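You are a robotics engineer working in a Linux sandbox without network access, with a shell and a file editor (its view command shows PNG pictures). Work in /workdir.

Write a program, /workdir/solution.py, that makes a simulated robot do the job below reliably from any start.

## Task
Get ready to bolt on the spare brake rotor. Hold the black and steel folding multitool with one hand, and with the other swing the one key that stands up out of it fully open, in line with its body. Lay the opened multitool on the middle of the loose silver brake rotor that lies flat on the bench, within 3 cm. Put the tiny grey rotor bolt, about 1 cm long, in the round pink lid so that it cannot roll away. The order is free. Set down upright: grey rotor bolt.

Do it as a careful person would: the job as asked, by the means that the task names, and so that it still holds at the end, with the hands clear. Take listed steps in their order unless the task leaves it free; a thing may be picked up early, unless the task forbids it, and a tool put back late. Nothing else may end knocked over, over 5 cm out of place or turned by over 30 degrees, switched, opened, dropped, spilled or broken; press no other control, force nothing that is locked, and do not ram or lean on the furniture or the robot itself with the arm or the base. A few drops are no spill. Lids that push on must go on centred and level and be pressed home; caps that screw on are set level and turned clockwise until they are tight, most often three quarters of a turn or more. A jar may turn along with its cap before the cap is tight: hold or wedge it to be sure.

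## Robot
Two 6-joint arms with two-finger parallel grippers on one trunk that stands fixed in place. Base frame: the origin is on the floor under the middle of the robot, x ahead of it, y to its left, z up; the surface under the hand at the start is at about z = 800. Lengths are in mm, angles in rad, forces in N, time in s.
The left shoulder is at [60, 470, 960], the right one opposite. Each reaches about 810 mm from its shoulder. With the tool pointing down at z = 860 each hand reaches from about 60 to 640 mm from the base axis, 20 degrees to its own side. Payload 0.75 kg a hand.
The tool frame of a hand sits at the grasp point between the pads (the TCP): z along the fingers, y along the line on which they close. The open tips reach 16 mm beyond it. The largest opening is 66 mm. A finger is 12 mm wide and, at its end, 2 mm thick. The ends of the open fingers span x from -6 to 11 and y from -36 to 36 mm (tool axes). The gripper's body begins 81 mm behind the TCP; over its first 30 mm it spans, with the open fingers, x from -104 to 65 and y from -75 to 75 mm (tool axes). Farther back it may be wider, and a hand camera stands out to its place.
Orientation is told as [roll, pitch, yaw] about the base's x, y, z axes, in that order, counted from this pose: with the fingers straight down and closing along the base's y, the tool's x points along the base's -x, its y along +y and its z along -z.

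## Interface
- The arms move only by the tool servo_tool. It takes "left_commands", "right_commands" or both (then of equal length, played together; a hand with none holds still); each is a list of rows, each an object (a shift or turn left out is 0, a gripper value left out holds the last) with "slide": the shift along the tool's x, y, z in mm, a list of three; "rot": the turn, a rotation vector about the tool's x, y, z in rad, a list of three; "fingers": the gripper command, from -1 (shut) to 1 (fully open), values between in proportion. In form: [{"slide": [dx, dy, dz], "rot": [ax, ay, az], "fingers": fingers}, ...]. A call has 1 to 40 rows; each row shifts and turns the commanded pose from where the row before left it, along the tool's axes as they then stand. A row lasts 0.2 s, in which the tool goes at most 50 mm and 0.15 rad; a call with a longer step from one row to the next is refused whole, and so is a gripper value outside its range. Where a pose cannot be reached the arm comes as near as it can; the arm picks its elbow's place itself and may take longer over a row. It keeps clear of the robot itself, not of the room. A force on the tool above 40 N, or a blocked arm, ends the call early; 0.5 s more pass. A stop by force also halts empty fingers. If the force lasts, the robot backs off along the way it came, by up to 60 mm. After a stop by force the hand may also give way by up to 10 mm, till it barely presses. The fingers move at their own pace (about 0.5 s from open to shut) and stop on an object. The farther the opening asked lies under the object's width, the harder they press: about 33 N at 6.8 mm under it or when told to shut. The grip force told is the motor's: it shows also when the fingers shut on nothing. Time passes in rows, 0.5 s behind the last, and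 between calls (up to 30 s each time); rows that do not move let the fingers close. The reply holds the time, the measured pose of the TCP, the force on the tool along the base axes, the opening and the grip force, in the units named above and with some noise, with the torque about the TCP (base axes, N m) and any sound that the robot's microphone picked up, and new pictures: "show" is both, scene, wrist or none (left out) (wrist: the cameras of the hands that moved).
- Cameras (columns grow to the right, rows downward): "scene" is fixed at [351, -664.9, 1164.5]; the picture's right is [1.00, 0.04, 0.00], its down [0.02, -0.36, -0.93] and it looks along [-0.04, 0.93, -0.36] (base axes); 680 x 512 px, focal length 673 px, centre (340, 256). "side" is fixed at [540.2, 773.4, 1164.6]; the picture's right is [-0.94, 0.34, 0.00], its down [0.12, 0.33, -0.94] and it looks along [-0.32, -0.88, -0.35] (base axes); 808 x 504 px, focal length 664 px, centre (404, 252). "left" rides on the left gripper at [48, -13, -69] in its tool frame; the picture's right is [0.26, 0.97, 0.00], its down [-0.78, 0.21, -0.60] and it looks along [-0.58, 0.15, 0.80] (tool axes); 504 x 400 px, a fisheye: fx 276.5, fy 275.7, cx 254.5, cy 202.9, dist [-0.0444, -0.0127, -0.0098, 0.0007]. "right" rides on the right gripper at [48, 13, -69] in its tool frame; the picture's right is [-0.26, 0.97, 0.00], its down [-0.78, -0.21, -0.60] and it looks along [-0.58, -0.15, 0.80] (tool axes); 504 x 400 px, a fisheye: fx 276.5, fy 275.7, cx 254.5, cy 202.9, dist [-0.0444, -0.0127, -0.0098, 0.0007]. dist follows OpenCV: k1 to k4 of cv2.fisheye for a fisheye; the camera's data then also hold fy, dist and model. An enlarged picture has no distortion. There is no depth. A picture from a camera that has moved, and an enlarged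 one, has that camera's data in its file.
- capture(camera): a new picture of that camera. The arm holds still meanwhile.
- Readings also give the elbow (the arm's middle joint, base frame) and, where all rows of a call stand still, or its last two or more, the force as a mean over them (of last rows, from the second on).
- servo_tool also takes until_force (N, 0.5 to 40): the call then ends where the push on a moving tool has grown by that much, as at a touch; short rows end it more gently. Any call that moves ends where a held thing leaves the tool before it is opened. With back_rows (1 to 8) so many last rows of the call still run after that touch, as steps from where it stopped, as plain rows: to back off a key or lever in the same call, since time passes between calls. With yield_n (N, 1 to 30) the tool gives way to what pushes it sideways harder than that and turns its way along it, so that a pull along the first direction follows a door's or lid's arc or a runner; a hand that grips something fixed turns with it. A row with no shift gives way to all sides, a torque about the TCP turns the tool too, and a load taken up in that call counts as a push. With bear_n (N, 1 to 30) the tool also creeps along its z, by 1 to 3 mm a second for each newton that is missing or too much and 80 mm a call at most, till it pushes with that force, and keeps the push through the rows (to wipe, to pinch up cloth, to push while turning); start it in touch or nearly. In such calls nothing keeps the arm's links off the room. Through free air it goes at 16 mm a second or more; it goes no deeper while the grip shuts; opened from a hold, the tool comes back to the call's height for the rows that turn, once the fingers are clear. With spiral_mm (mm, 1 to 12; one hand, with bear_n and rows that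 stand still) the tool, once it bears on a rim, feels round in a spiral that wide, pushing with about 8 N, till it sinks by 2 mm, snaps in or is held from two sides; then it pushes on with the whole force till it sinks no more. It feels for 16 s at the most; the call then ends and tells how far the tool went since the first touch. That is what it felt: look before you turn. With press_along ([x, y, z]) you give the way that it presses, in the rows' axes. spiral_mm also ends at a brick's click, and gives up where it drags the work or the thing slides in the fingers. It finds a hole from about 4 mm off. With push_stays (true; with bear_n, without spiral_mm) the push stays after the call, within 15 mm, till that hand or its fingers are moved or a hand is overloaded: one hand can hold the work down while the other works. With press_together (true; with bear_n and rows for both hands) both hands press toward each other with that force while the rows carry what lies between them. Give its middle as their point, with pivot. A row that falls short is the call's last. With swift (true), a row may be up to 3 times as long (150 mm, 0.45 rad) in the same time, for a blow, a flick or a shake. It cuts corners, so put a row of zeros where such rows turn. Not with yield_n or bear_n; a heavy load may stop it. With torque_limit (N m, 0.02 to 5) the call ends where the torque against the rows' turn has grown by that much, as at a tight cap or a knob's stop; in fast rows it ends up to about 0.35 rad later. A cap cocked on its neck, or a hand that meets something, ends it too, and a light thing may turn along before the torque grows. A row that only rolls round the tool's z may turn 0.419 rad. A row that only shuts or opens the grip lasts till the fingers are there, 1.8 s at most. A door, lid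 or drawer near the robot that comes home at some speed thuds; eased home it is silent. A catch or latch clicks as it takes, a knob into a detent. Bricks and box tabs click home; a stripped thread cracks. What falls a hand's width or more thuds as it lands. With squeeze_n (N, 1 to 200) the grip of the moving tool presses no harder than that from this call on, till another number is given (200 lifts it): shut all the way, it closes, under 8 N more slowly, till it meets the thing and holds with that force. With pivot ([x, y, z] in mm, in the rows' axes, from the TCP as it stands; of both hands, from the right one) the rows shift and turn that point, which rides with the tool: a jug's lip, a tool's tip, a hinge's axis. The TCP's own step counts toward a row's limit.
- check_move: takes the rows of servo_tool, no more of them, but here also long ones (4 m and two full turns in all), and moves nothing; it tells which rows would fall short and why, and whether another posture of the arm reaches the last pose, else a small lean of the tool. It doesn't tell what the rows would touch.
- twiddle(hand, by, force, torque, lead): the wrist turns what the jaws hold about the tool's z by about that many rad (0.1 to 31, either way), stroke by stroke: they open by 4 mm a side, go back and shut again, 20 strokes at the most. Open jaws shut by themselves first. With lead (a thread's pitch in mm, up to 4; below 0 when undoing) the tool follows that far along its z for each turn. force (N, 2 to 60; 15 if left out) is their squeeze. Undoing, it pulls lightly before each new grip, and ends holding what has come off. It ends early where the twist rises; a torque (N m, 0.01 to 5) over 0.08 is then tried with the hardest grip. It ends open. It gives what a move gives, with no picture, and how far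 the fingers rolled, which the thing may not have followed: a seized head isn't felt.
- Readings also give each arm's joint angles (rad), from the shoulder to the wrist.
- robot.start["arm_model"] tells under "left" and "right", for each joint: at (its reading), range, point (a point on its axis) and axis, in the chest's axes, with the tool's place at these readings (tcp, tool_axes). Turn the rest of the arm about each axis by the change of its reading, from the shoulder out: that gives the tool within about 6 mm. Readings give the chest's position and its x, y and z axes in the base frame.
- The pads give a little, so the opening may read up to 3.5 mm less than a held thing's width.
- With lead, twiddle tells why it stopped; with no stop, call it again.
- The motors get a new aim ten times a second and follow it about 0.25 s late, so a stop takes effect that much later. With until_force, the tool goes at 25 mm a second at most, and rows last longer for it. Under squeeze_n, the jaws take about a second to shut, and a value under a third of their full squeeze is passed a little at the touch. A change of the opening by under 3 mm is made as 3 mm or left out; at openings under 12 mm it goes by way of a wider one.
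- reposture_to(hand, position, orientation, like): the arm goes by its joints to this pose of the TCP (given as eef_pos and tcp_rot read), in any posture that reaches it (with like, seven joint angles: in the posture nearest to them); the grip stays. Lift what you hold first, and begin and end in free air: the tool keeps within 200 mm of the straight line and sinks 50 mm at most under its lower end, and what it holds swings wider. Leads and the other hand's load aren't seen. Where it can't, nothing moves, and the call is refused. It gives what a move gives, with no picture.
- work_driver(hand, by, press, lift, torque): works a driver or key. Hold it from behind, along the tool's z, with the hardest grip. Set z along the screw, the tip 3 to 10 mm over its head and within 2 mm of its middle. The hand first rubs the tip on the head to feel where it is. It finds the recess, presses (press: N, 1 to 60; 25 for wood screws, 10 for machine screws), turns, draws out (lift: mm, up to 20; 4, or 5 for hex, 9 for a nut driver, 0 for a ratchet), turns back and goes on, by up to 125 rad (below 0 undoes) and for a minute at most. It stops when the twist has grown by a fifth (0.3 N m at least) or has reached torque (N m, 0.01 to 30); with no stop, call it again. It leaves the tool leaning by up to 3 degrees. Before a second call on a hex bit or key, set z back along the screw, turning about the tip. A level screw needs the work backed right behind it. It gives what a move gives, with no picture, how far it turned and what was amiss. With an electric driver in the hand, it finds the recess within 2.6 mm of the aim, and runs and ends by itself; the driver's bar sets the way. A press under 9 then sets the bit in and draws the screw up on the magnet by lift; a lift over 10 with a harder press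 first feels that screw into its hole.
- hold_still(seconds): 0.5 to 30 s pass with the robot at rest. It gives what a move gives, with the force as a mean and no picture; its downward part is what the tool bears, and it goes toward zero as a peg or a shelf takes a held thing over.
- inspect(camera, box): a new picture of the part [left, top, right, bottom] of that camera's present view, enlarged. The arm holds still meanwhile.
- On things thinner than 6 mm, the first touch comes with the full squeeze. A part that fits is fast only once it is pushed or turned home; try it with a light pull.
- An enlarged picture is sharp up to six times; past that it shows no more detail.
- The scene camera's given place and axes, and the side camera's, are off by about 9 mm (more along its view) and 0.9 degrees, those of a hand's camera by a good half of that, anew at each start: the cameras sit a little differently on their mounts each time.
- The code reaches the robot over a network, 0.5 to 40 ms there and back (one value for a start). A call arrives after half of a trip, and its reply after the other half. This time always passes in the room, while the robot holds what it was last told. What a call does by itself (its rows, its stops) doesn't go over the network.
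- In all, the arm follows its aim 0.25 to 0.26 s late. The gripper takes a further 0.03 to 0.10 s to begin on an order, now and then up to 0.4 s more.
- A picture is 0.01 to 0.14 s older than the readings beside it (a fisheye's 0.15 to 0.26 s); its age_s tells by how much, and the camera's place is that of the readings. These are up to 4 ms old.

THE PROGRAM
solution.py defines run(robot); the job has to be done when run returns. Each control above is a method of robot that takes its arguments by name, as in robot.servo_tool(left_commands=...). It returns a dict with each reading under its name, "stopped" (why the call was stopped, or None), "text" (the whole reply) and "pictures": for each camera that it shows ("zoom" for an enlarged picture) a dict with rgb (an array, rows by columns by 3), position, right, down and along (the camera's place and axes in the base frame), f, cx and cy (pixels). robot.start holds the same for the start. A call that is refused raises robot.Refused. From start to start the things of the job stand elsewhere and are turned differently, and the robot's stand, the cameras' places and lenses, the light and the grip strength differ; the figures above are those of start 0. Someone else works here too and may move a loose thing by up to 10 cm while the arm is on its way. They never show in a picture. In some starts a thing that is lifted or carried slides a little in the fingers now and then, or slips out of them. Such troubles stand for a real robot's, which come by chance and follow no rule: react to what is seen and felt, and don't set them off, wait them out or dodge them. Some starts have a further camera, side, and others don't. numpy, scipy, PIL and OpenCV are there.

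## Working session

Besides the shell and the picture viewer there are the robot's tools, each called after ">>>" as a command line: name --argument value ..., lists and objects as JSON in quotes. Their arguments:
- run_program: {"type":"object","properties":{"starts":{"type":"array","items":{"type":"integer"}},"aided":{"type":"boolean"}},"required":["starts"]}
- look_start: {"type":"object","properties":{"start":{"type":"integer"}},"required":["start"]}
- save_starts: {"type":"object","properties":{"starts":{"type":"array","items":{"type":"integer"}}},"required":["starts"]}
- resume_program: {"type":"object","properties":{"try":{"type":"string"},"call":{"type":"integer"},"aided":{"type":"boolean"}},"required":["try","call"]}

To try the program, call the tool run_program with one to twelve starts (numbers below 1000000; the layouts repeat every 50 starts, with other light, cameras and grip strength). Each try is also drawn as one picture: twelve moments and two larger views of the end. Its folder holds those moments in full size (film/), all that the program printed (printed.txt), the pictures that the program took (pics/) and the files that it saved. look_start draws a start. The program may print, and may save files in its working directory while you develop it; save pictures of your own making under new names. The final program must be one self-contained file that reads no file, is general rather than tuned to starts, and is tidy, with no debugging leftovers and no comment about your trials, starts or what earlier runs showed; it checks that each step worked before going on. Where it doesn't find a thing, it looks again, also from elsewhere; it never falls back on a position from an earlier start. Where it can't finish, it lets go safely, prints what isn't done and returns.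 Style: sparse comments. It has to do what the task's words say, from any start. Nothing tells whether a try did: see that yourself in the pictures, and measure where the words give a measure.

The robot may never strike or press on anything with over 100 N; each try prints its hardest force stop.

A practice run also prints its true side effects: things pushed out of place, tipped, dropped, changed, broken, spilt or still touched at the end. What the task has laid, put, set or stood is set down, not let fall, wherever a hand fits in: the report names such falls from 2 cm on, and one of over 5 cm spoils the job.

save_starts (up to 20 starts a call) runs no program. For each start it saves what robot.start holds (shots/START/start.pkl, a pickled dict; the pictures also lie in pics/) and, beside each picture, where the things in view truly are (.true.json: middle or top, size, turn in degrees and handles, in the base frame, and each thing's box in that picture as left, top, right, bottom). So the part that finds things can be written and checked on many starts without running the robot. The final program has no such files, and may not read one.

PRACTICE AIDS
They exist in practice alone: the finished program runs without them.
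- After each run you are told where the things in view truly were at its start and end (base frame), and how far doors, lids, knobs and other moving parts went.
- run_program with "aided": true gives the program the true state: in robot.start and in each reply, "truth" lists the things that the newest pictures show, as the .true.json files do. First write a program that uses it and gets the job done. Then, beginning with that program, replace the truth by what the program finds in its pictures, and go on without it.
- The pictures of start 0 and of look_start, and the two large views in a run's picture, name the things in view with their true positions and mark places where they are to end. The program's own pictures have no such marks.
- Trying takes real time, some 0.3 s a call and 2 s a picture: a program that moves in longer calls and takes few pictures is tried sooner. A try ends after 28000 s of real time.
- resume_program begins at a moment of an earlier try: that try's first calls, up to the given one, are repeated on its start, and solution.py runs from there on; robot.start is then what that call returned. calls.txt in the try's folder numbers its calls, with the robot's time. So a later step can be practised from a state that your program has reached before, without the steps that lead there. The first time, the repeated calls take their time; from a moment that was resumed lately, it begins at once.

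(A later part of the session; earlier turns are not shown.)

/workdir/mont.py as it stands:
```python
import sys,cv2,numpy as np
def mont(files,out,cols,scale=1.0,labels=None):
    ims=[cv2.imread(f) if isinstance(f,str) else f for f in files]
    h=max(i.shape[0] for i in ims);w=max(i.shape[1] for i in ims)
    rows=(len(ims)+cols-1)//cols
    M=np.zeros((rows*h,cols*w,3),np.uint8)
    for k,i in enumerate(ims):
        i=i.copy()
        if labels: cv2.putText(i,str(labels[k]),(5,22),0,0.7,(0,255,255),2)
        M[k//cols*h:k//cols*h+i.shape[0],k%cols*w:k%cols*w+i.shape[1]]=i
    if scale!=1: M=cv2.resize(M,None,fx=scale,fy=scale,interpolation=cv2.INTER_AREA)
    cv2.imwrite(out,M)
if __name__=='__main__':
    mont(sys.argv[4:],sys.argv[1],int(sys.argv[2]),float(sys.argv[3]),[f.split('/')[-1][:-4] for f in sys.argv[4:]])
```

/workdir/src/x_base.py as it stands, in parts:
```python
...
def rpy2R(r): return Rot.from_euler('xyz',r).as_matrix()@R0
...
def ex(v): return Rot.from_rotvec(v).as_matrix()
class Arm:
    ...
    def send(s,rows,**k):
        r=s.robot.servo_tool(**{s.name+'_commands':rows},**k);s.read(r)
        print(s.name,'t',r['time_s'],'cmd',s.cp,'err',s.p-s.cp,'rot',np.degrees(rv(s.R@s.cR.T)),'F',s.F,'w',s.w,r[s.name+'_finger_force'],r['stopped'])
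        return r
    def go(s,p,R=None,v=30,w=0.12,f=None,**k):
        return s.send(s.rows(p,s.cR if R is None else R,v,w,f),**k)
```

View /workdir/v/a.png

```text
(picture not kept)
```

```bash
cd /workdir; ls . src runs; cat runs/005_start0/pics/044_right.json; echo; cat runs/005_start0/pics/045_zoom.json; echo
python3 - <<'E'
import pickle,numpy as np,sys
sys.path.insert(0,'src')
from x_base import *
for s in range(0,50,4):
    d=pickle.load(open(f'shots/{s}/start.pkl','rb'))
    for h in ('left','right'):
        p=d['pictures'][h];R=rpy2R(d[h+'_tcp_rot']);t=np.array(d[h+'_eef_pos'])
        print(s,h,R.T@(p['position']-t),np.round(R.T@p['right'],3),np.round(R.T@p['along'],3),p['f'],p['fy'],p['cx'],p['cy'],p['dist'].tolist())
E
```

```text
.:
mont.py
pics
runs
shots
solution.py
src
start0
summ.py
v

runs:
004_start0
005_start0

src:
e1.py
x_base.py
{"position": [304.5, -234.0, 922.4], "right": [-0.4276, 0.904, 0.004], "down": [0.7206, 0.3383, 0.6052], "along": [0.5457, 0.2616, -0.7961], "f": 276.5, "cx": 254.5, "cy": 202.9, "fy": 275.7, "dist": [-0.0444, -0.0127, -0.0098, 0.0007], "model": "fisheye", "age_s": 0.178}
{"position": [304.5, -234.0, 922.4], "right": [-0.4276, 0.904, 0.004], "down": [0.7206, 0.3383, 0.6052], "along": [0.5457, 0.2616, -0.7961], "f": 712.9, "cx": 250.2, "cy": 426.5, "age_s": 0.155}
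0 left [ 47.46 -12.28 -68.78] [0.26 0.97 0.  ] [-0.58  0.15  0.8 ] 276.5 275.7 254.5 202.9 [-0.0444, -0.0127, -0.0098, 0.0007]
0 right [ 48.58  12.28 -69.32] [-0.26  0.97 -0.  ] [-0.58 -0.15  0.8 ] 276.5 275.7 254.5 202.9 [-0.0444, -0.0127, -0.0098, 0.0007]
4 left [ 48.67 -13.   -69.1 ] [ 0.26  0.97 -0.  ] [-0.58  0.15  0.8 ] 276.5 275.7 254.5 202.9 [-0.0444, -0.0127, -0.0098, 0.0007]
4 right [ 46.58  12.41 -69.1 ] [-0.26  0.97 -0.  ] [-0.58 -0.15  0.8 ] 276.5 275.7 254.5 202.9 [-0.0444, -0.0127, -0.0098, 0.0007]
8 left [ 48.11 -13.06 -68.88] [ 0.26  0.97 -0.  ] [-0.58  0.15  0.8 ] 276.5 275.7 254.5 202.9 [-0.0444, -0.0127, -0.0098, 0.0007]
8 right [ 47.32  13.44 -69.17] [-0.26  0.97 -0.  ] [-0.58 -0.15  0.8 ] 276.5 275.7 254.5 202.9 [-0.0444, -0.0127, -0.0098, 0.0007]
12 left [ 48.36 -12.27 -68.92] [ 0.26  0.97 -0.  ] [-0.58  0.15  0.8 ] 276.5 275.7 254.5 202.9 [-0.0444, -0.0127, -0.0098, 0.0007]
12 right [ 47.12  11.98 -69.29] [-0.26  0.97 -0.  ] [-0.58 -0.15  0.8 ] 276.5 275.7 254.5 202.9 [-0.0444, -0.0127, -0.0098, 0.0007]
16 left [ 47.09 -12.97 -69.04] [0.26 0.97 0.  ] [-0.58  0.15  0.8 ] 276.5 275.7 254.5 202.9 [-0.0444, -0.0127, -0.0098, 0.0007]
16 right [ 48.56  13.27 -69.38] [-0.26  0.97  0.  ] [-0.58 -0.15  0.8 ] 276.5 275.7 254.5 202.9 [-0.0444, -0.0127, -0.0098, 0.0007]
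20 left [ 47.26 -12.71 -68.86] [0.26 0.97 0.  ] [-0.58  0.15  0.8 ] 276.5 275.7 254.5 202.9 [-0.0444, -0.0127, -0.0098, 0.0007]
20 right [ 48.46  12.7  -69.49] [-0.26  0.97  0.  ] [-0.58 -0.15  0.8 ] 276.5 275.7 254.5 202.9 [-0.0444, -0.0127, -0.0098, 0.0007]
24 left [ 47.16 -12.87 -68.89] [0.26 0.97 0.  ] [-0.57  0.15  0.8 ] 276.5 275.7 254.5 202.9 [-0.0444, -0.0127, -0.0098, 0.0007]
24 right [ 48.96  13.04 -69.17] [-0.26  0.97  0.  ] [-0.57 -0.15  0.8 ] 276.5 275.7 254.5 202.9 [-0.0444, -0.0127, -0.0098, 0.0007]
28 left [ 47.69 -13.46 -68.9 ] [0.26 0.97 0.  ] [-0.58  0.15  0.8 ] 276.5 275.7 254.5 202.9 [-0.0444, -0.0127, -0.0098, 0.0007]
28 right [ 47.56  13.4  -69.21] [-0.26  0.97  0.  ] [-0.58 -0.15  0.8 ] 276.5 275.7 254.5 202.9 [-0.0444, -0.0127, -0.0098, 0.0007]
32 left [ 48.24 -12.68 -68.98] [0.26 0.97 0.  ] [-0.58  0.15  0.8 ] 276.5 275.7 254.5 202.9 [-0.0444, -0.0127, -0.0098, 0.0007]
32 right [ 46.86  11.77 -68.98] [-0.26  0.97  0.  ] [-0.57 -0.15  0.8 ] 276.5 275.7 254.5 202.9 [-0.0444, -0.0127, -0.0098, 0.0007]
36 left [ 47.66 -12.24 -68.77] [0.26 0.97 0.  ] [-0.58  0.15  0.8 ] 276.5 275.7 254.5 202.9 [-0.0444, -0.0127, -0.0098, 0.0007]
36 right [ 48.39  12.18 -69.28] [-0.26  0.97 -0.  ] [-0.58 -0.15  0.8 ] 276.5 275.7 254.5 202.9 [-0.0444, -0.0127, -0.0098, 0.0007]
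40 left [ 48.59 -12.48 -68.88] [ 0.26  0.97 -0.  ] [-0.58  0.15  0.8 ] 276.5 275.7 254.5 202.9 [-0.0444, -0.0127, -0.0098, 0.0007]
40 right [ 46.72  12.27 -69.48] [-0.26  0.97  0.  ] [-0.58 -0.15  0.8 ] 276.5 275.7 254.5 202.9 [-0.0444, -0.0127, -0.0098, 0.0007]
44 left [ 47.37 -12.43 -69.22] [0.26 0.97 0.  ] [-0.58  0.15  0.8 ] 276.5 275.7 254.5 202.9 [-0.0444, -0.0127, -0.0098, 0.0007]
44 right [ 48.3   12.52 -69.12] [-0.26  0.97 -0.  ] [-0.58 -0.15  0.8 ] 276.5 275.7 254.5 202.9 [-0.0444, -0.0127, -0.0098, 0.0007]
48 left [ 47.28 -13.17 -69.23] [ 0.26  0.97 -0.  ] [-0.58  0.15  0.8 ] 276.5 275.7 254.5 202.9 [-0.0444, -0.0127, -0.0098, 0.0007]
48 right [ 47.9   13.28 -69.35] [-0.26  0.97 -0.  ] [-0.58 -0.15  0.8 ] 276.5 275.7 254.5 202.9 [-0.0444, -0.0127, -0.0098, 0.0007]
```

```bash
cd /workdir; cat > t1.py <<'E'
import pickle,numpy as np,sys,cv2
sys.path.insert(0,'src')
from x_base import *
from mont import mont
def proj(p,X):
    d=np.atleast_2d(X)-p['position'];c=np.stack([d@p['right'],d@p['down'],d@p['along']],-1)
    r=np.hypot(c[:,0],c[:,1]);th=np.arctan2(r,c[:,2]);k=p['dist']
    td=th*(1+k[0]*th**2+k[1]*th**4+k[2]*th**6+k[3]*th**8)
    return np.stack([p['cx']+p['f']*td*c[:,0]/r,p['cy']+p['fy']*td*c[:,1]/r],-1)
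ims=[]
for s in range(0,24):
    d=pickle.load(open(f'shots/{s}/start.pkl','rb'))
    h='right'
    p=d['pictures'][h];R=rpy2R(d[h+'_tcp_rot']);t=np.array(d[h+'_eef_pos'])
    uv=proj(p,t+np.array([[0,33,16],[0,-33,16],[0,33,0],[0,-33,0]])@R.T)
    im=cv2.resize(p['rgb'][110:215,130:370,::-1],None,fx=2,fy=2,interpolation=cv2.INTER_CUBIC).copy()
    for u,v in uv: cv2.circle(im,(int((u-130+.5)*2),int((v-110+.5)*2)),2,(0,255,0),-1)
    ims.append(im)
mont(ims,'v/a.png',4,0.8)
E
python3 t1.py
```

```text
(no output)
```

View /workdir/v/a.png

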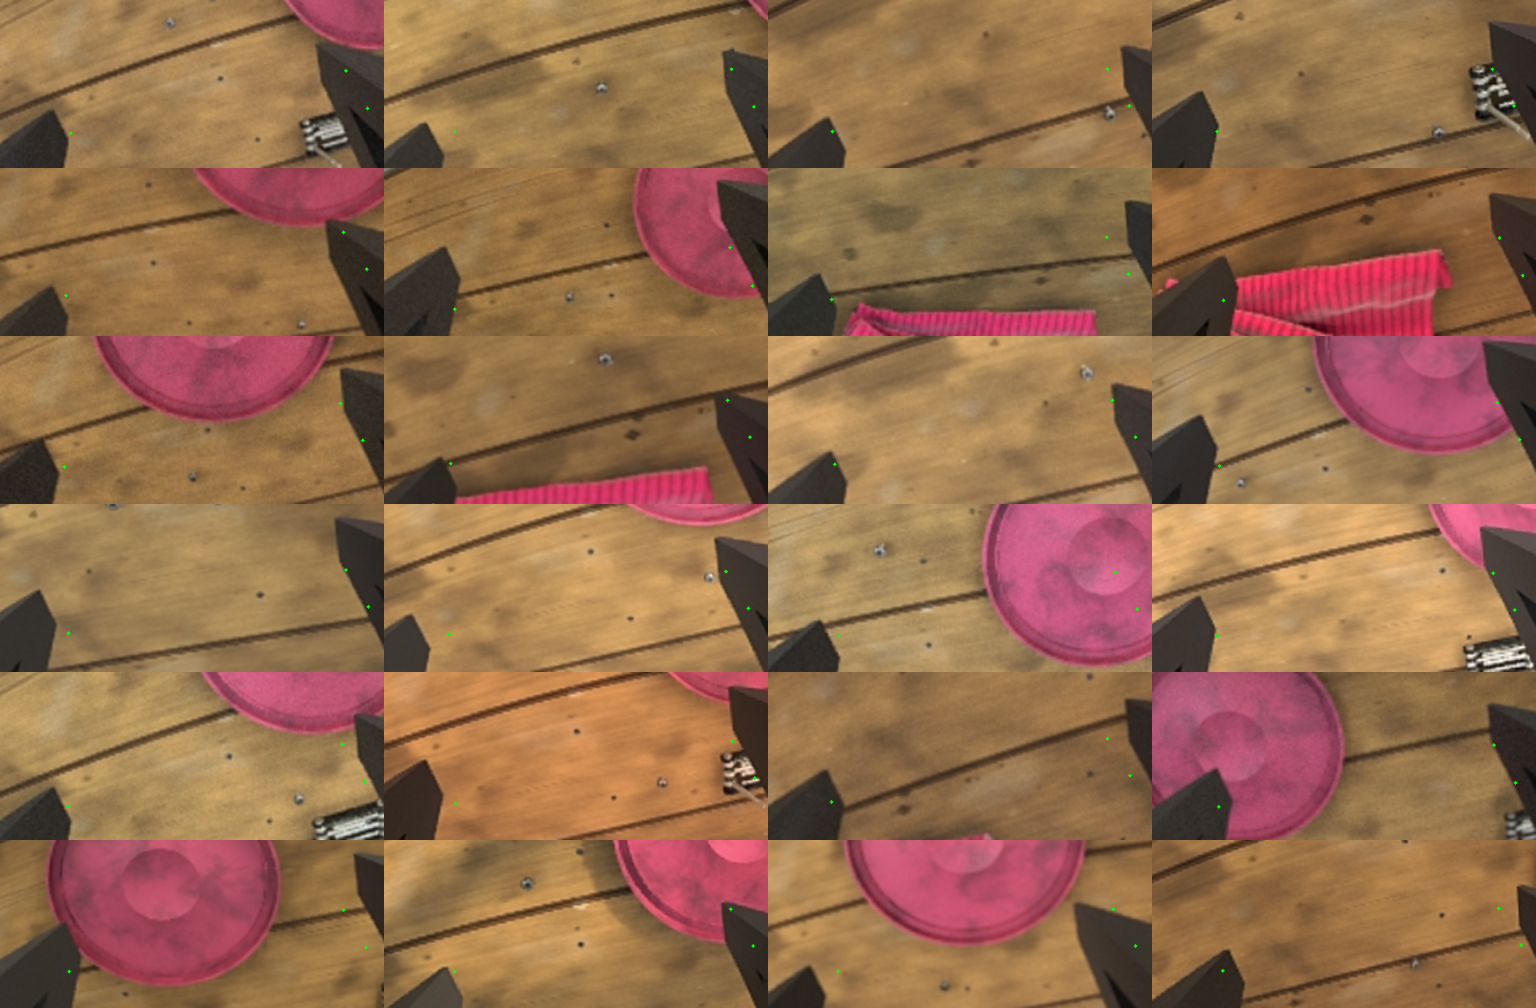

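```bash
cd /workdir; cat >> src/x_base.py <<'E'
def proj(p,X):
    d=np.atleast_2d(X)-p['position'];c=np.stack([d@p['right'],d@p['down'],d@p['along']],-1)
    if p.get('model')!='fisheye':
        return np.stack([p['cx']+p['f']*c[:,0]/c[:,2],p['cy']+p['f']*c[:,1]/c[:,2]],-1)
    r=np.hypot(c[:,0],c[:,1]);th=np.arctan2(r,c[:,2]);k=p['dist']
    td=th*(1+k[0]*th**2+k[1]*th**4+k[2]*th**6+k[3]*th**8)
    return np.stack([p['cx']+p['f']*td*c[:,0]/r,p['cy']+p['fy']*td*c[:,1]/r],-1)
def zoom(robot,cam,p,X,rad):
    u,v=proj(p,X)[0];h=p['f']*rad/np.linalg.norm(np.array(X)-p['position'])
    H,W=p['rgb'].shape[:2];w=h*W/H
    u=np.clip(u,w,W-w);v=np.clip(v,h,H-h)
    return robot.inspect(camera=cam,box=[int(u-w),int(v-h),int(u+w),int(v+h)])['pictures']['zoom']
def toolR(yaw,tilt):
    "tilt>0: fingers point toward the big bracket's side"
    return rpy2R([0,0,yaw])@ex([0,-tilt,0])
E
cat > src/e2.py <<'E'
def run(robot):
    T={t['name']:t for t in robot.start['truth']}
    A=Arm(robot,'right');m=np.array(T['folding multitool']['centre'])
    L=Arm(robot,'left');L.go([300,300,1000])
    A.go([400,-200,950],rpy2R([0,0,0]))
    for yaw,tilt,d in ((0,0,110),(0,-0.5,70),(0,0.5,100),(np.pi/2,0,110),(np.pi/2,0.7,90),(-np.pi/2,-0.5,70)):
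        R=toolR(yaw,tilt)
        cam=np.array([48,13,-69.]);ray=np.array([-0.45,-0.1,0.89])
        A.go(m+[0,0,130],R)
        p=m-R@(cam+ray*(d+95))
        A.go(p,R);r=A.send([{}]*2,show='wrist')
        zoom(robot,'right',r['pictures']['right'],m+[0,0,10],50)
        A.go(m+[0,0,130],R)
    A.go([400,-200,900],rpy2R([0,0,0.5]))
    for f in (1,-0.4,-1):
        r=A.send([{'fingers':f}]*4,show='wrist')
        for s in ((1,-1) if f==1 else (0,)):
            zoom(robot,'right',r['pictures']['right'],A.p+A.R@[0,33*s,12],16)
    s=robot.start['pictures']['scene']
    A.go([370,-250,850],rpy2R([0,0,0]),f=-0.7)
    zoom(robot,'scene',s,A.p,40)
    A.go([370,-250,850],rpy2R([0,0,np.pi/2]))
    zoom(robot,'scene',s,A.p,40)
E
cat src/x_base.py src/e2.py > solution.py
```

```text
(no output)
```

>>> run_program --starts '[0]' --aided true

```text
start 0: the program ran to its end; ended at 51 s after 44 calls; force stops 0; side effects: none; picture: runs/006_start0/film.png
truly, at the start (base frame, mm): folding multitool middle [504.0, -90.0, 807.0], turned -90.0 degrees; star key middle [512.0, -116.0, 821.0], turned to 70.0 degrees (shut 0.0, open 180.0); slotted brake rotor middle [397.0, 266.0, 801.0], turned 16.0 degrees; spare bolt middle [350.0, -213.0, 805.0], turned -108.0 degrees; pink lid top [330.0, -19.0, 802.0], turned -109.0 degrees; pink tub lid middle [330.0, -19.0, 806.0], turned -109.0 degrees; four millimetre key middle [496.0, -75.0, 807.0], turned to -0.0 degrees (shut 0.0, open 180.0); five millimetre key middle [507.0, -78.0, 807.0], turned to -0.0 degrees (shut 0.0, open 180.0); thinnest hex key middle [517.0, -68.0, 807.0], turned to -0.0 degrees (shut 0.0, open 180.0); three millimetre key middle [490.0, -109.0, 807.0], turned to -0.0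 degrees (shut 0.0, open 180.0); cross-head key middle [501.0, -108.0, 807.0], turned to -0.0 degrees (shut 0.0, open 180.0)
truly, at the end (base frame, mm): folding multitool middle [504.0, -90.0, 807.0], turned -90.0 degrees; star key middle [512.0, -116.0, 821.0], turned to 70.0 degrees (shut 0.0, open 180.0); slotted brake rotor middle [397.0, 266.0, 801.0], turned 16.0 degrees; spare bolt middle [350.0, -213.0, 805.0], turned -108.0 degrees; pink lid top [330.0, -19.0, 802.0], turned -109.0 degrees; three millimetre key middle [490.0, -109.0, 807.0], turned to -0.0 degrees (shut 0.0, open 180.0); cross-head key middle [501.0, -108.0, 807.0], turned to -0.0 degrees (shut 0.0, open 180.0); four millimetre key middle [496.0, -75.0, 807.0], turned to -0.0 degrees (shut 0.0, open 180.0); five millimetre key middle [507.0, -78.0, 807.0], turned to -0.0 degrees (shut 0.0, open 180.0); thinnest hex key middle [517.0, -68.0, 807.0], turned to -0.0 degrees (shut 0.0, open 180.0); pink tub lid middle [330.0, -19.0, 806.0], turned -109.0 degrees; pink rag middle [624.0, -424.0, 816.0], its own corners [[625.0, -274.0, 803.0], [603.0, -524.0, 803.0], [605.0, -567.0, 806.0], [737.0, -359.0, 808.0]], 38% lying open; combination pliers middle [761.0, -357.0, 805.0], turned -173.0 degrees; pliers handle middle [757.0, -375.0, 805.0], turned to 0.0 degrees (shut 0.0, open 32.0); headset top cap middle [762.0, -445.0, 803.0], turned -90.0 degrees; long cap bolt middle [786.0, -399.0, 803.0], turned -167.0 degrees
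truly, parts that move: star key turns from 0 (shut) to 180 (open) degrees: 70 at the start, 70 to 70 on the way, 70 at the end; four millimetre key turns from 0 (shut) to 180 (open) degrees: -0 at the start, -0 to -0 on the way, -0 at the end; five millimetre key turns from 0 (shut) to 180 (open) degrees: -0 at the start, -0 to -0 on the way, -0 at the end; thinnest hex key turns from 0 (shut) to 180 (open) degrees: -0 at the start, -0 to -0 on the way, -0 at the end; three millimetre key turns from 0 (shut) to 180 (open) degrees: -0 at the start, -0 to -0 on the way, -0 at the end; cross-head key turns from 0 (shut) to 180 (open) degrees: -0 at the start, -0 to -0 on the way, -0 at the end; pliers handle turns from 0 (shut) to 32 (open) degrees: 0 at the start, 0 to 0 on the way, 0 at the end
 66.0 0.0 None
right t 16.4 cmd [418.99 -83.5  879.69] err [ 0.11 -8.2   5.21] rot [  1.01 -28.55  -0.47] F [2.4 1.2 4.3] w 66.0 0.0 None
right t 17.7 cmd [504. -90. 937.] err [-42.5 -10.3  12.6] rot [ -1.44 -27.19   0.53] F [-0.4  0.2 -9.8] w 66.0 0.1 None
right t 21.0 cmd [504. -90. 937.] err [-40.4  -9.8  34.3] rot [  0.31 -28.3   -0.19] F [-13.7 -16.   -3.8] w 66.0 0.1 None
right t 22.0 cmd [ 496.5  -134.25  920.45] err [-30.3   -7.55  15.25] rot [ -0.84 -26.81   0.21] F [14.3 15.1 -1.1] w 66.0 0.1 None
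right t 22.9 cmd [ 496.5  -134.25  920.45] err [-30.7   -8.45  15.35] rot [ -0.86 -26.99   0.4 ] F [13.6 16.9 -0.4] w 66.0 0.2 None
right t 23.8 cmd [504. -90. 937.] err [-38.8 -13.1  33. ] rot [  0.35 -28.42  -0.02] F [-11.8 -15.   -3.4] w 66.0 0.0 None
right t 25.5 cmd [504. -90. 937.] err [-39.5  -7.8  16.3] rot [ -0.86 -27.15   0.78] F [14.8 10.8 -2.8] w 66.0 0.0 None
right t 26.8 cmd [ 498.5  -178.58  857.45] err [ 0.2  -5.32 47.05] rot [  0.61 -29.16  -0.03] F [1.6 2.2 5.7] w 66.0 0.1 None
right t 27.8 cmd [ 498.5  -178.58  857.45] err [ 0.3  -5.82 46.45] rot [  0.76 -29.03  -0.22] F [1.  0.8 5.5] w 66.0 0.0 None
right t 29.1 cmd [504. -90. 937.] err [-40.6 -11.4  11.2] rot [ -0.91 -26.3    0.08] F [ 1.2 -0.3 -8.5] w 66.0 0.1 None
right t 35.0 cmd [504. -90. 937.] err [-40.9  -9.1  32. ] rot [  0.31 -28.45   0.51] F [-13.4  -9.2  -2.2] w 66.0 0.0 None
right t 35.9 cmd [ 507.5  -104.29  887.9 ] err [-17.7   -7.61  47.2 ] rot [  0.73 -28.65   0.25] F [-0.9  0.8  5.1] w 66.0 0.1 None
right t 36.8 cmd [ 507.5  -104.29  887.9 ] err [-17.5   -7.61  46.1 ] rot [  0.81 -28.52   0.22] F [-1.3 -1.   5.6] w 66.0 0.0 None
right t 37.8 cmd [504. -90. 937.] err [-38.4 -12.2  12.6] rot [ -0.83 -26.63   0.34] F [ 1.4 -0.8 -9.1] w 66.0 0.0 None
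right t 41.9 cmd [ 400. -200.  900.] err [ -8.3  -9.5 -21.2] rot [ -0.63 -27.29  -0.63] F [11.1 12.  -5.1] w 66.0 0.2 None
right t 43.2 cmd [ 400. -200.  900.] err [ -8.5 -10.  -21.3] rot [ -0.62 -27.48  -0.29] F [10.5 10.7 -4. ] w 66.0 0.0 None
right t 44.8 cmd [ 400. -200.  900.] err [ -8.9  -9.9 -21.3] rot [ -0.63 -27.38  -0.05] F [ 7.5  7.7 -6.8] w 19.3 0.0 None
right t 46.3 cmd [ 400. -200.  900.] err [ -9.2  -9.7 -21.4] rot [ -0.62 -27.28   0.25] F [ 4.7  5.6 -6.1] w 0.0 22.6 None
right t 47.8 cmd [ 370. -250.  850.] err [ 21.3  -5.  -14.6] rot [  0.83 -28.88  -0.05] F [1.2 2.5 6.4] w 9.9 0.2 None
right t 51.1 cmd [ 370. -250.  850.] err [ 20.6  -6.7 -17.2] rot [  1.01 -28.82  -0.25] F [-3.2 -1.3  4.3] w 9.9 0.0 None
```

```bash
cd /workdir; head -16 runs/006_start0/printed.txt | cut -c1-150; python3 mont.py v/a.png 4 0.7 $(ls runs/006_start0/pics/*zoom.png)
```

```text
left t 2.2 cmd [ 300.  300. 1000.] err [ 0.3 -2.9 -1.6] rot [-0.4   0.12 -0.05] F [ 9.7 -7.7  0.4] w 66.0 0.1 None
right t 3.9 cmd [ 400. -200.  950.] err [-1.1  2.5  8.5] rot [ 0.46 -0.51  0.17] F [0.2 1.1 5.8] w 66.0 0.1 None
right t 5.6 cmd [504. -90. 937.] err [-4.2 -4.2  3.7] rot [0.23 0.   0.17] F [-10.7  -9.9  -0.8] w 66.0 0.0 None
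right t 6.6 cmd [459.75 -82.5  920.45] err [ -4.45  -5.1  -16.35] rot [-1.32  1.49  0.19] F [22.6 21.7  1.4] w 66.0 0.0 None
right t 7.5 cmd [459.75 -82.5  920.45] err [ -4.95  -5.1  -17.05] rot [-1.32  1.49  0.19] F [24.2 22.5  0.7] w 66.0 0.1 None
right t 8.5 cmd [504. -90. 937.] err [-6.1 -3.6  3.3] rot [0.17 0.   0.17] F [-16.6 -14.2  -2.8] w 66.0 0.0 None
right t 9.2 cmd [504. -90. 937.] err [-6.6 -3.7  2.4] rot [  0.42 -27.96   0.01] F [-14.8 -12.3  -2.1] w 66.0 0.1 None
right t 9.9 cmd [518.29 -86.5  887.9 ] err [-17.29  -7.8   46.5 ] rot [  0.42 -27.96   0.01] F [-7.7 -5.4  1.3] w 66.0 0.1 None
right t 10.8 cmd [518.29 -86.5  887.9 ] err [-16.99  -7.7   46.8 ] rot [  0.53 -28.02  -0.02] F [-6.5 -4.6  1.4] w 66.0 0.2 None
right t 11.8 cmd [504. -90. 937.] err [-36.9  -9.5  13. ] rot [ -0.64 -26.76   0.3 ] F [25.5 22.5  5.2] w 66.0 0.0 None
right t 14.2 cmd [504. -90. 937.] err [-35.8 -10.6  18.1] rot [ -1.04 -27.16  -0.41] F [10.1 15.3 -2.6] w 66.0 0.1 None
right t 15.5 cmd [418.99 -83.5  879.69] err [ 0.41 -7.9   5.91] rot [  1.07 -28.55  -0.63] F [2.7 2.3 4.6] w 66.0 0.0 None
right t 16.4 cmd [418.99 -83.5  879.69] err [ 0.11 -8.2   5.21] rot [  1.01 -28.55  -0.47] F [2.4 1.2 4.3] w 66.0 0.0 None
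right t 17.7 cmd [504. -90. 937.] err [-42.5 -10.3  12.6] rot [ -1.44 -27.19   0.53] F [-0.4  0.2 -9.8] w 66.0 0.1 None
right t 21.0 cmd [504. -90. 937.] err [-40.4  -9.8  34.3] rot [  0.31 -28.3   -0.19] F [-13.7 -16.   -3.8] w 66.0 0.1 None
right t 22.0 cmd [ 496.5  -134.25  920.45] err [-30.3   -7.55  15.25] rot [ -0.84 -26.81   0.21] F [14.3 15.1 -1.1] w 66.0 0.1 None
```

View /workdir/v/a.png

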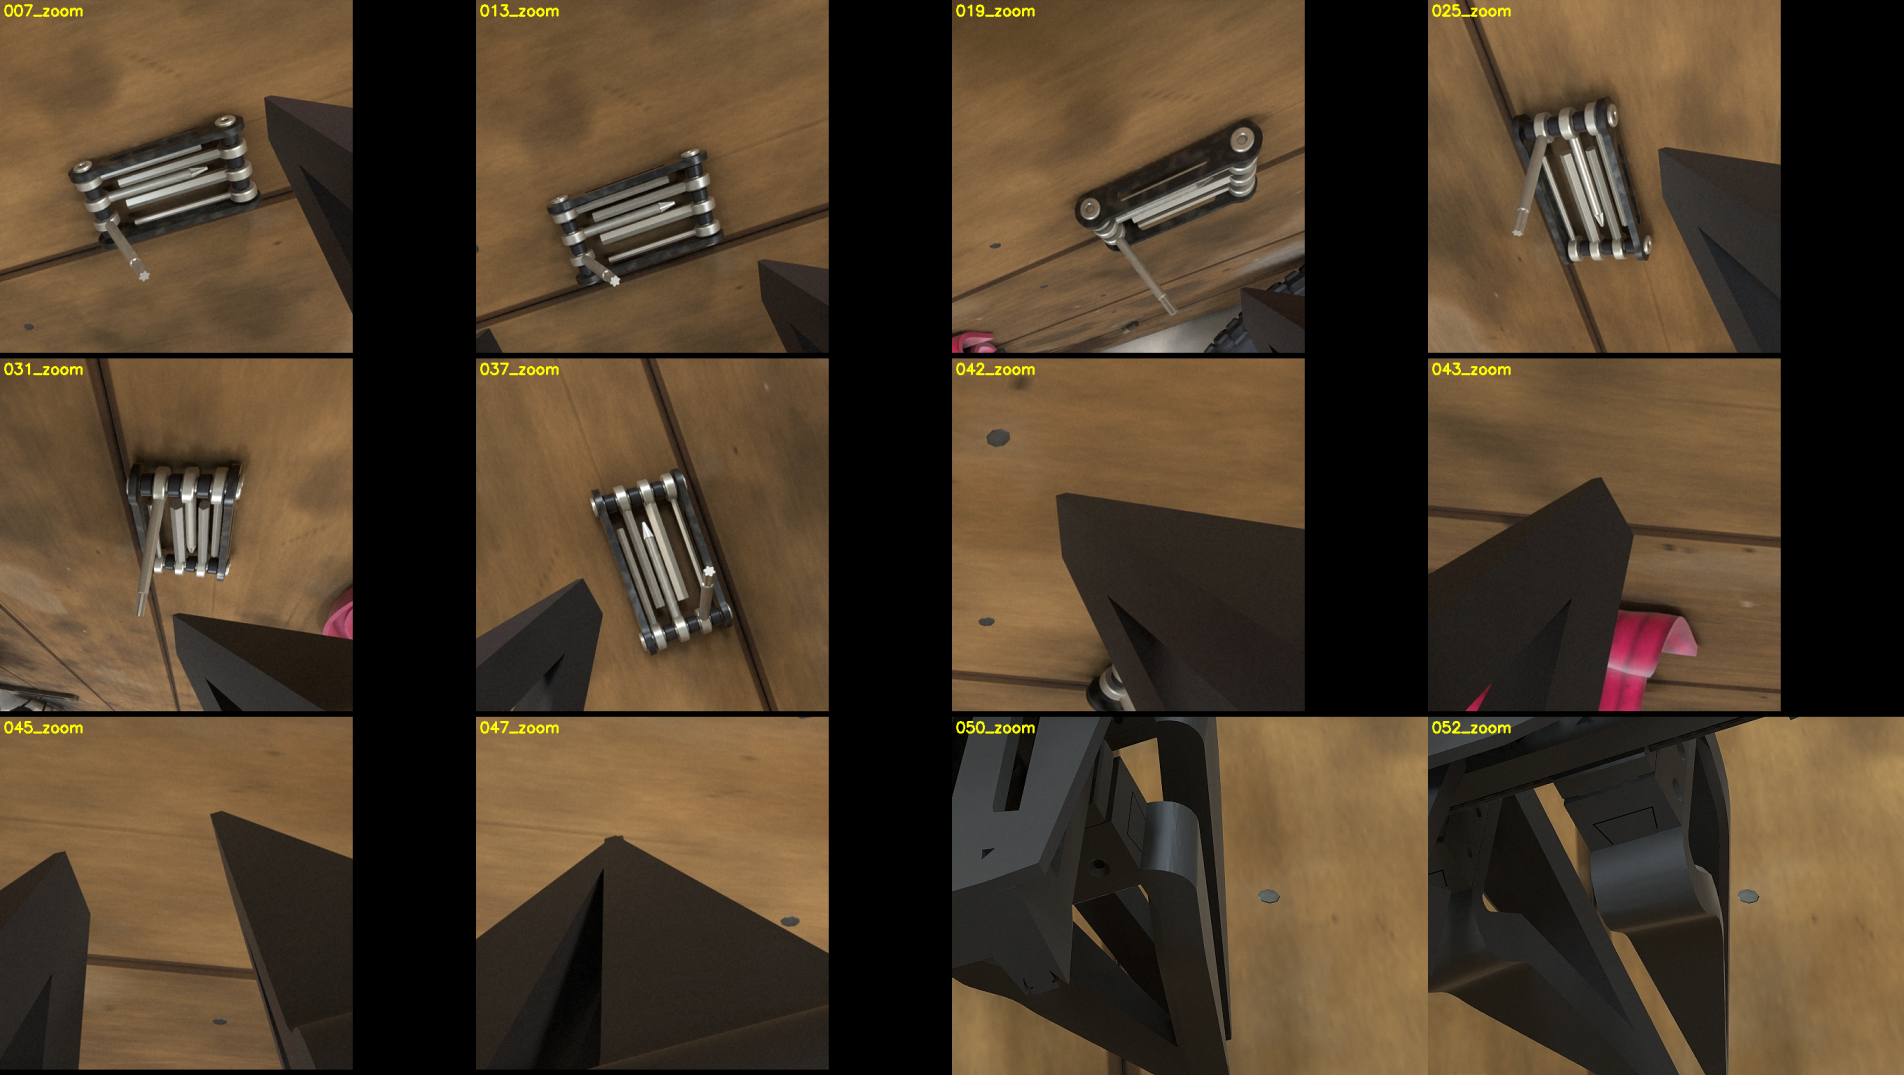

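```bash
cd /workdir; python3 - <<'E'
import cv2
from mont import mont
P='runs/006_start0/pics/'
a=cv2.imread(P+'019_zoom.png')[160:460,160:460];b=cv2.imread(P+'037_zoom.png')[140:440,110:410];c=cv2.imread(P+'013_zoom.png')[160:460,75:375]
g=lambda x:(255*(x/255.)**0.7).astype('uint8')
mont([cv2.resize(g(x),None,fx=2.1,fy=2.1,interpolation=cv2.INTER_CUBIC) for x in (a,b,c)],'v/a.png',3)
E
cat runs/006_start0/pics/019_zoom.json; python3 -c "
import cv2;print(cv2.imread('/workdir/runs/006_start0/pics/019_zoom.png').shape)"
```

```text
{"position": [333.9, -78.8, 882.5], "right": [0.1428, 0.9619, 0.2331], "down": [-0.0829, -0.223, 0.9713], "along": [0.9863, -0.158, 0.0479], "f": 542.9, "cx": 260.9, "cy": 547.4, "age_s": 0.155}(504, 504, 3)
```

View /workdir/v/a.png

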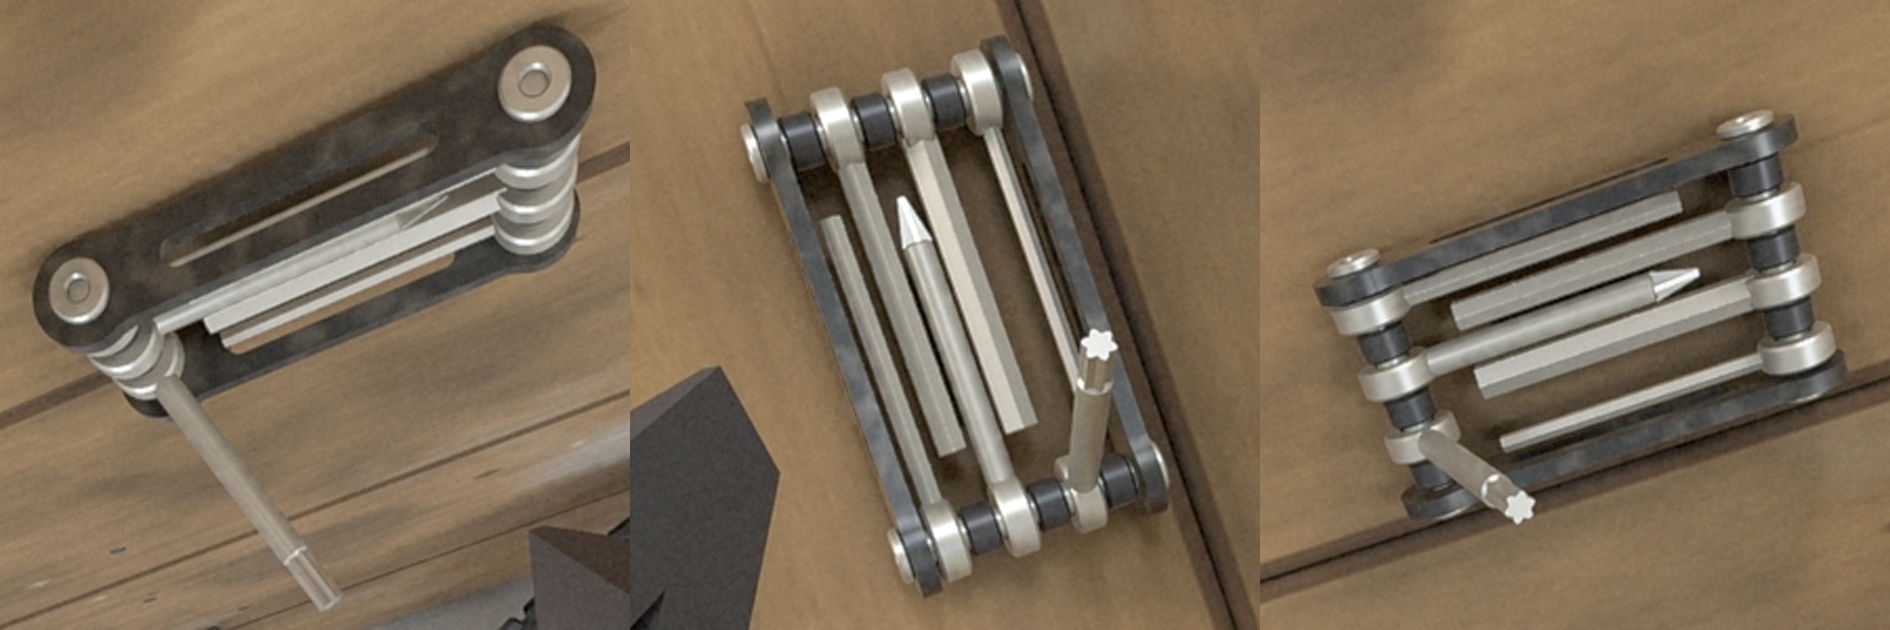

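```bash
cd /workdir; cat > devlib.py <<'E'
import pickle,numpy as np,sys,cv2,json,glob
from mont import mont
np.set_printoptions(precision=2,suppress=True,linewidth=200)
def start(s): return pickle.load(open(f'/workdir/shots/{s}/start.pkl','rb'))
def truth(s):
    T={}
    for f in glob.glob(f'/workdir/shots/{s}/pics/*.true.json'):
        for t in json.load(open(f))['things']: T[t['name']]=t
    return T
def loadpic(f):
    f=f[:-4] if f.endswith('.png') else f
    p=json.load(open(f+'.json'))
    for k in ('position','right','down','along','dist'):
        if k in p: p[k]=np.array(p[k],float)
    p['rgb']=cv2.imread(f+'.png')[:,:,::-1].copy()
    return p
E
cat > t2.py <<'E'
from devlib import *
sys.path.insert(0,'src')
from x_base import proj
ims=[]
xs=np.arange(180,680,1.5);ys=np.arange(-480,480,1.5)
G=np.stack([*np.meshgrid(xs,ys,indexing='ij'),np.full((len(xs),len(ys)),803.)],-1)
for s in (0,6,11,20,25,48):
    p=start(s)['pictures']['scene']
    uv=proj(p,G.reshape(-1,3)).reshape(G.shape[0],G.shape[1],2).astype('f4')
    o=cv2.remap(p['rgb'],uv[...,0],uv[...,1],cv2.INTER_LINEAR)
    L=np.log(o.astype('f4')+8)
    ok=(o.sum(2)>0)&(G[...,0]>300)&(G[...,0]<600)
    L-=np.median(L[ok],0)
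    c=L[...,2]-L[...,0];m=L[...,0]+L[...,2]-2*L[...,1]
    g=lambda x,a,b:cv2.cvtColor(np.clip((x-a)/(b-a)*255,0,255).astype('u1'),cv2.COLOR_GRAY2BGR)
    ims+=[o[...,::-1],g(c,-0.2,0.8),g(m,-0.3,1.5)]
mont(ims,'v/a.png',3,0.8)
E
python3 t2.py
```

```text
(no output)
```

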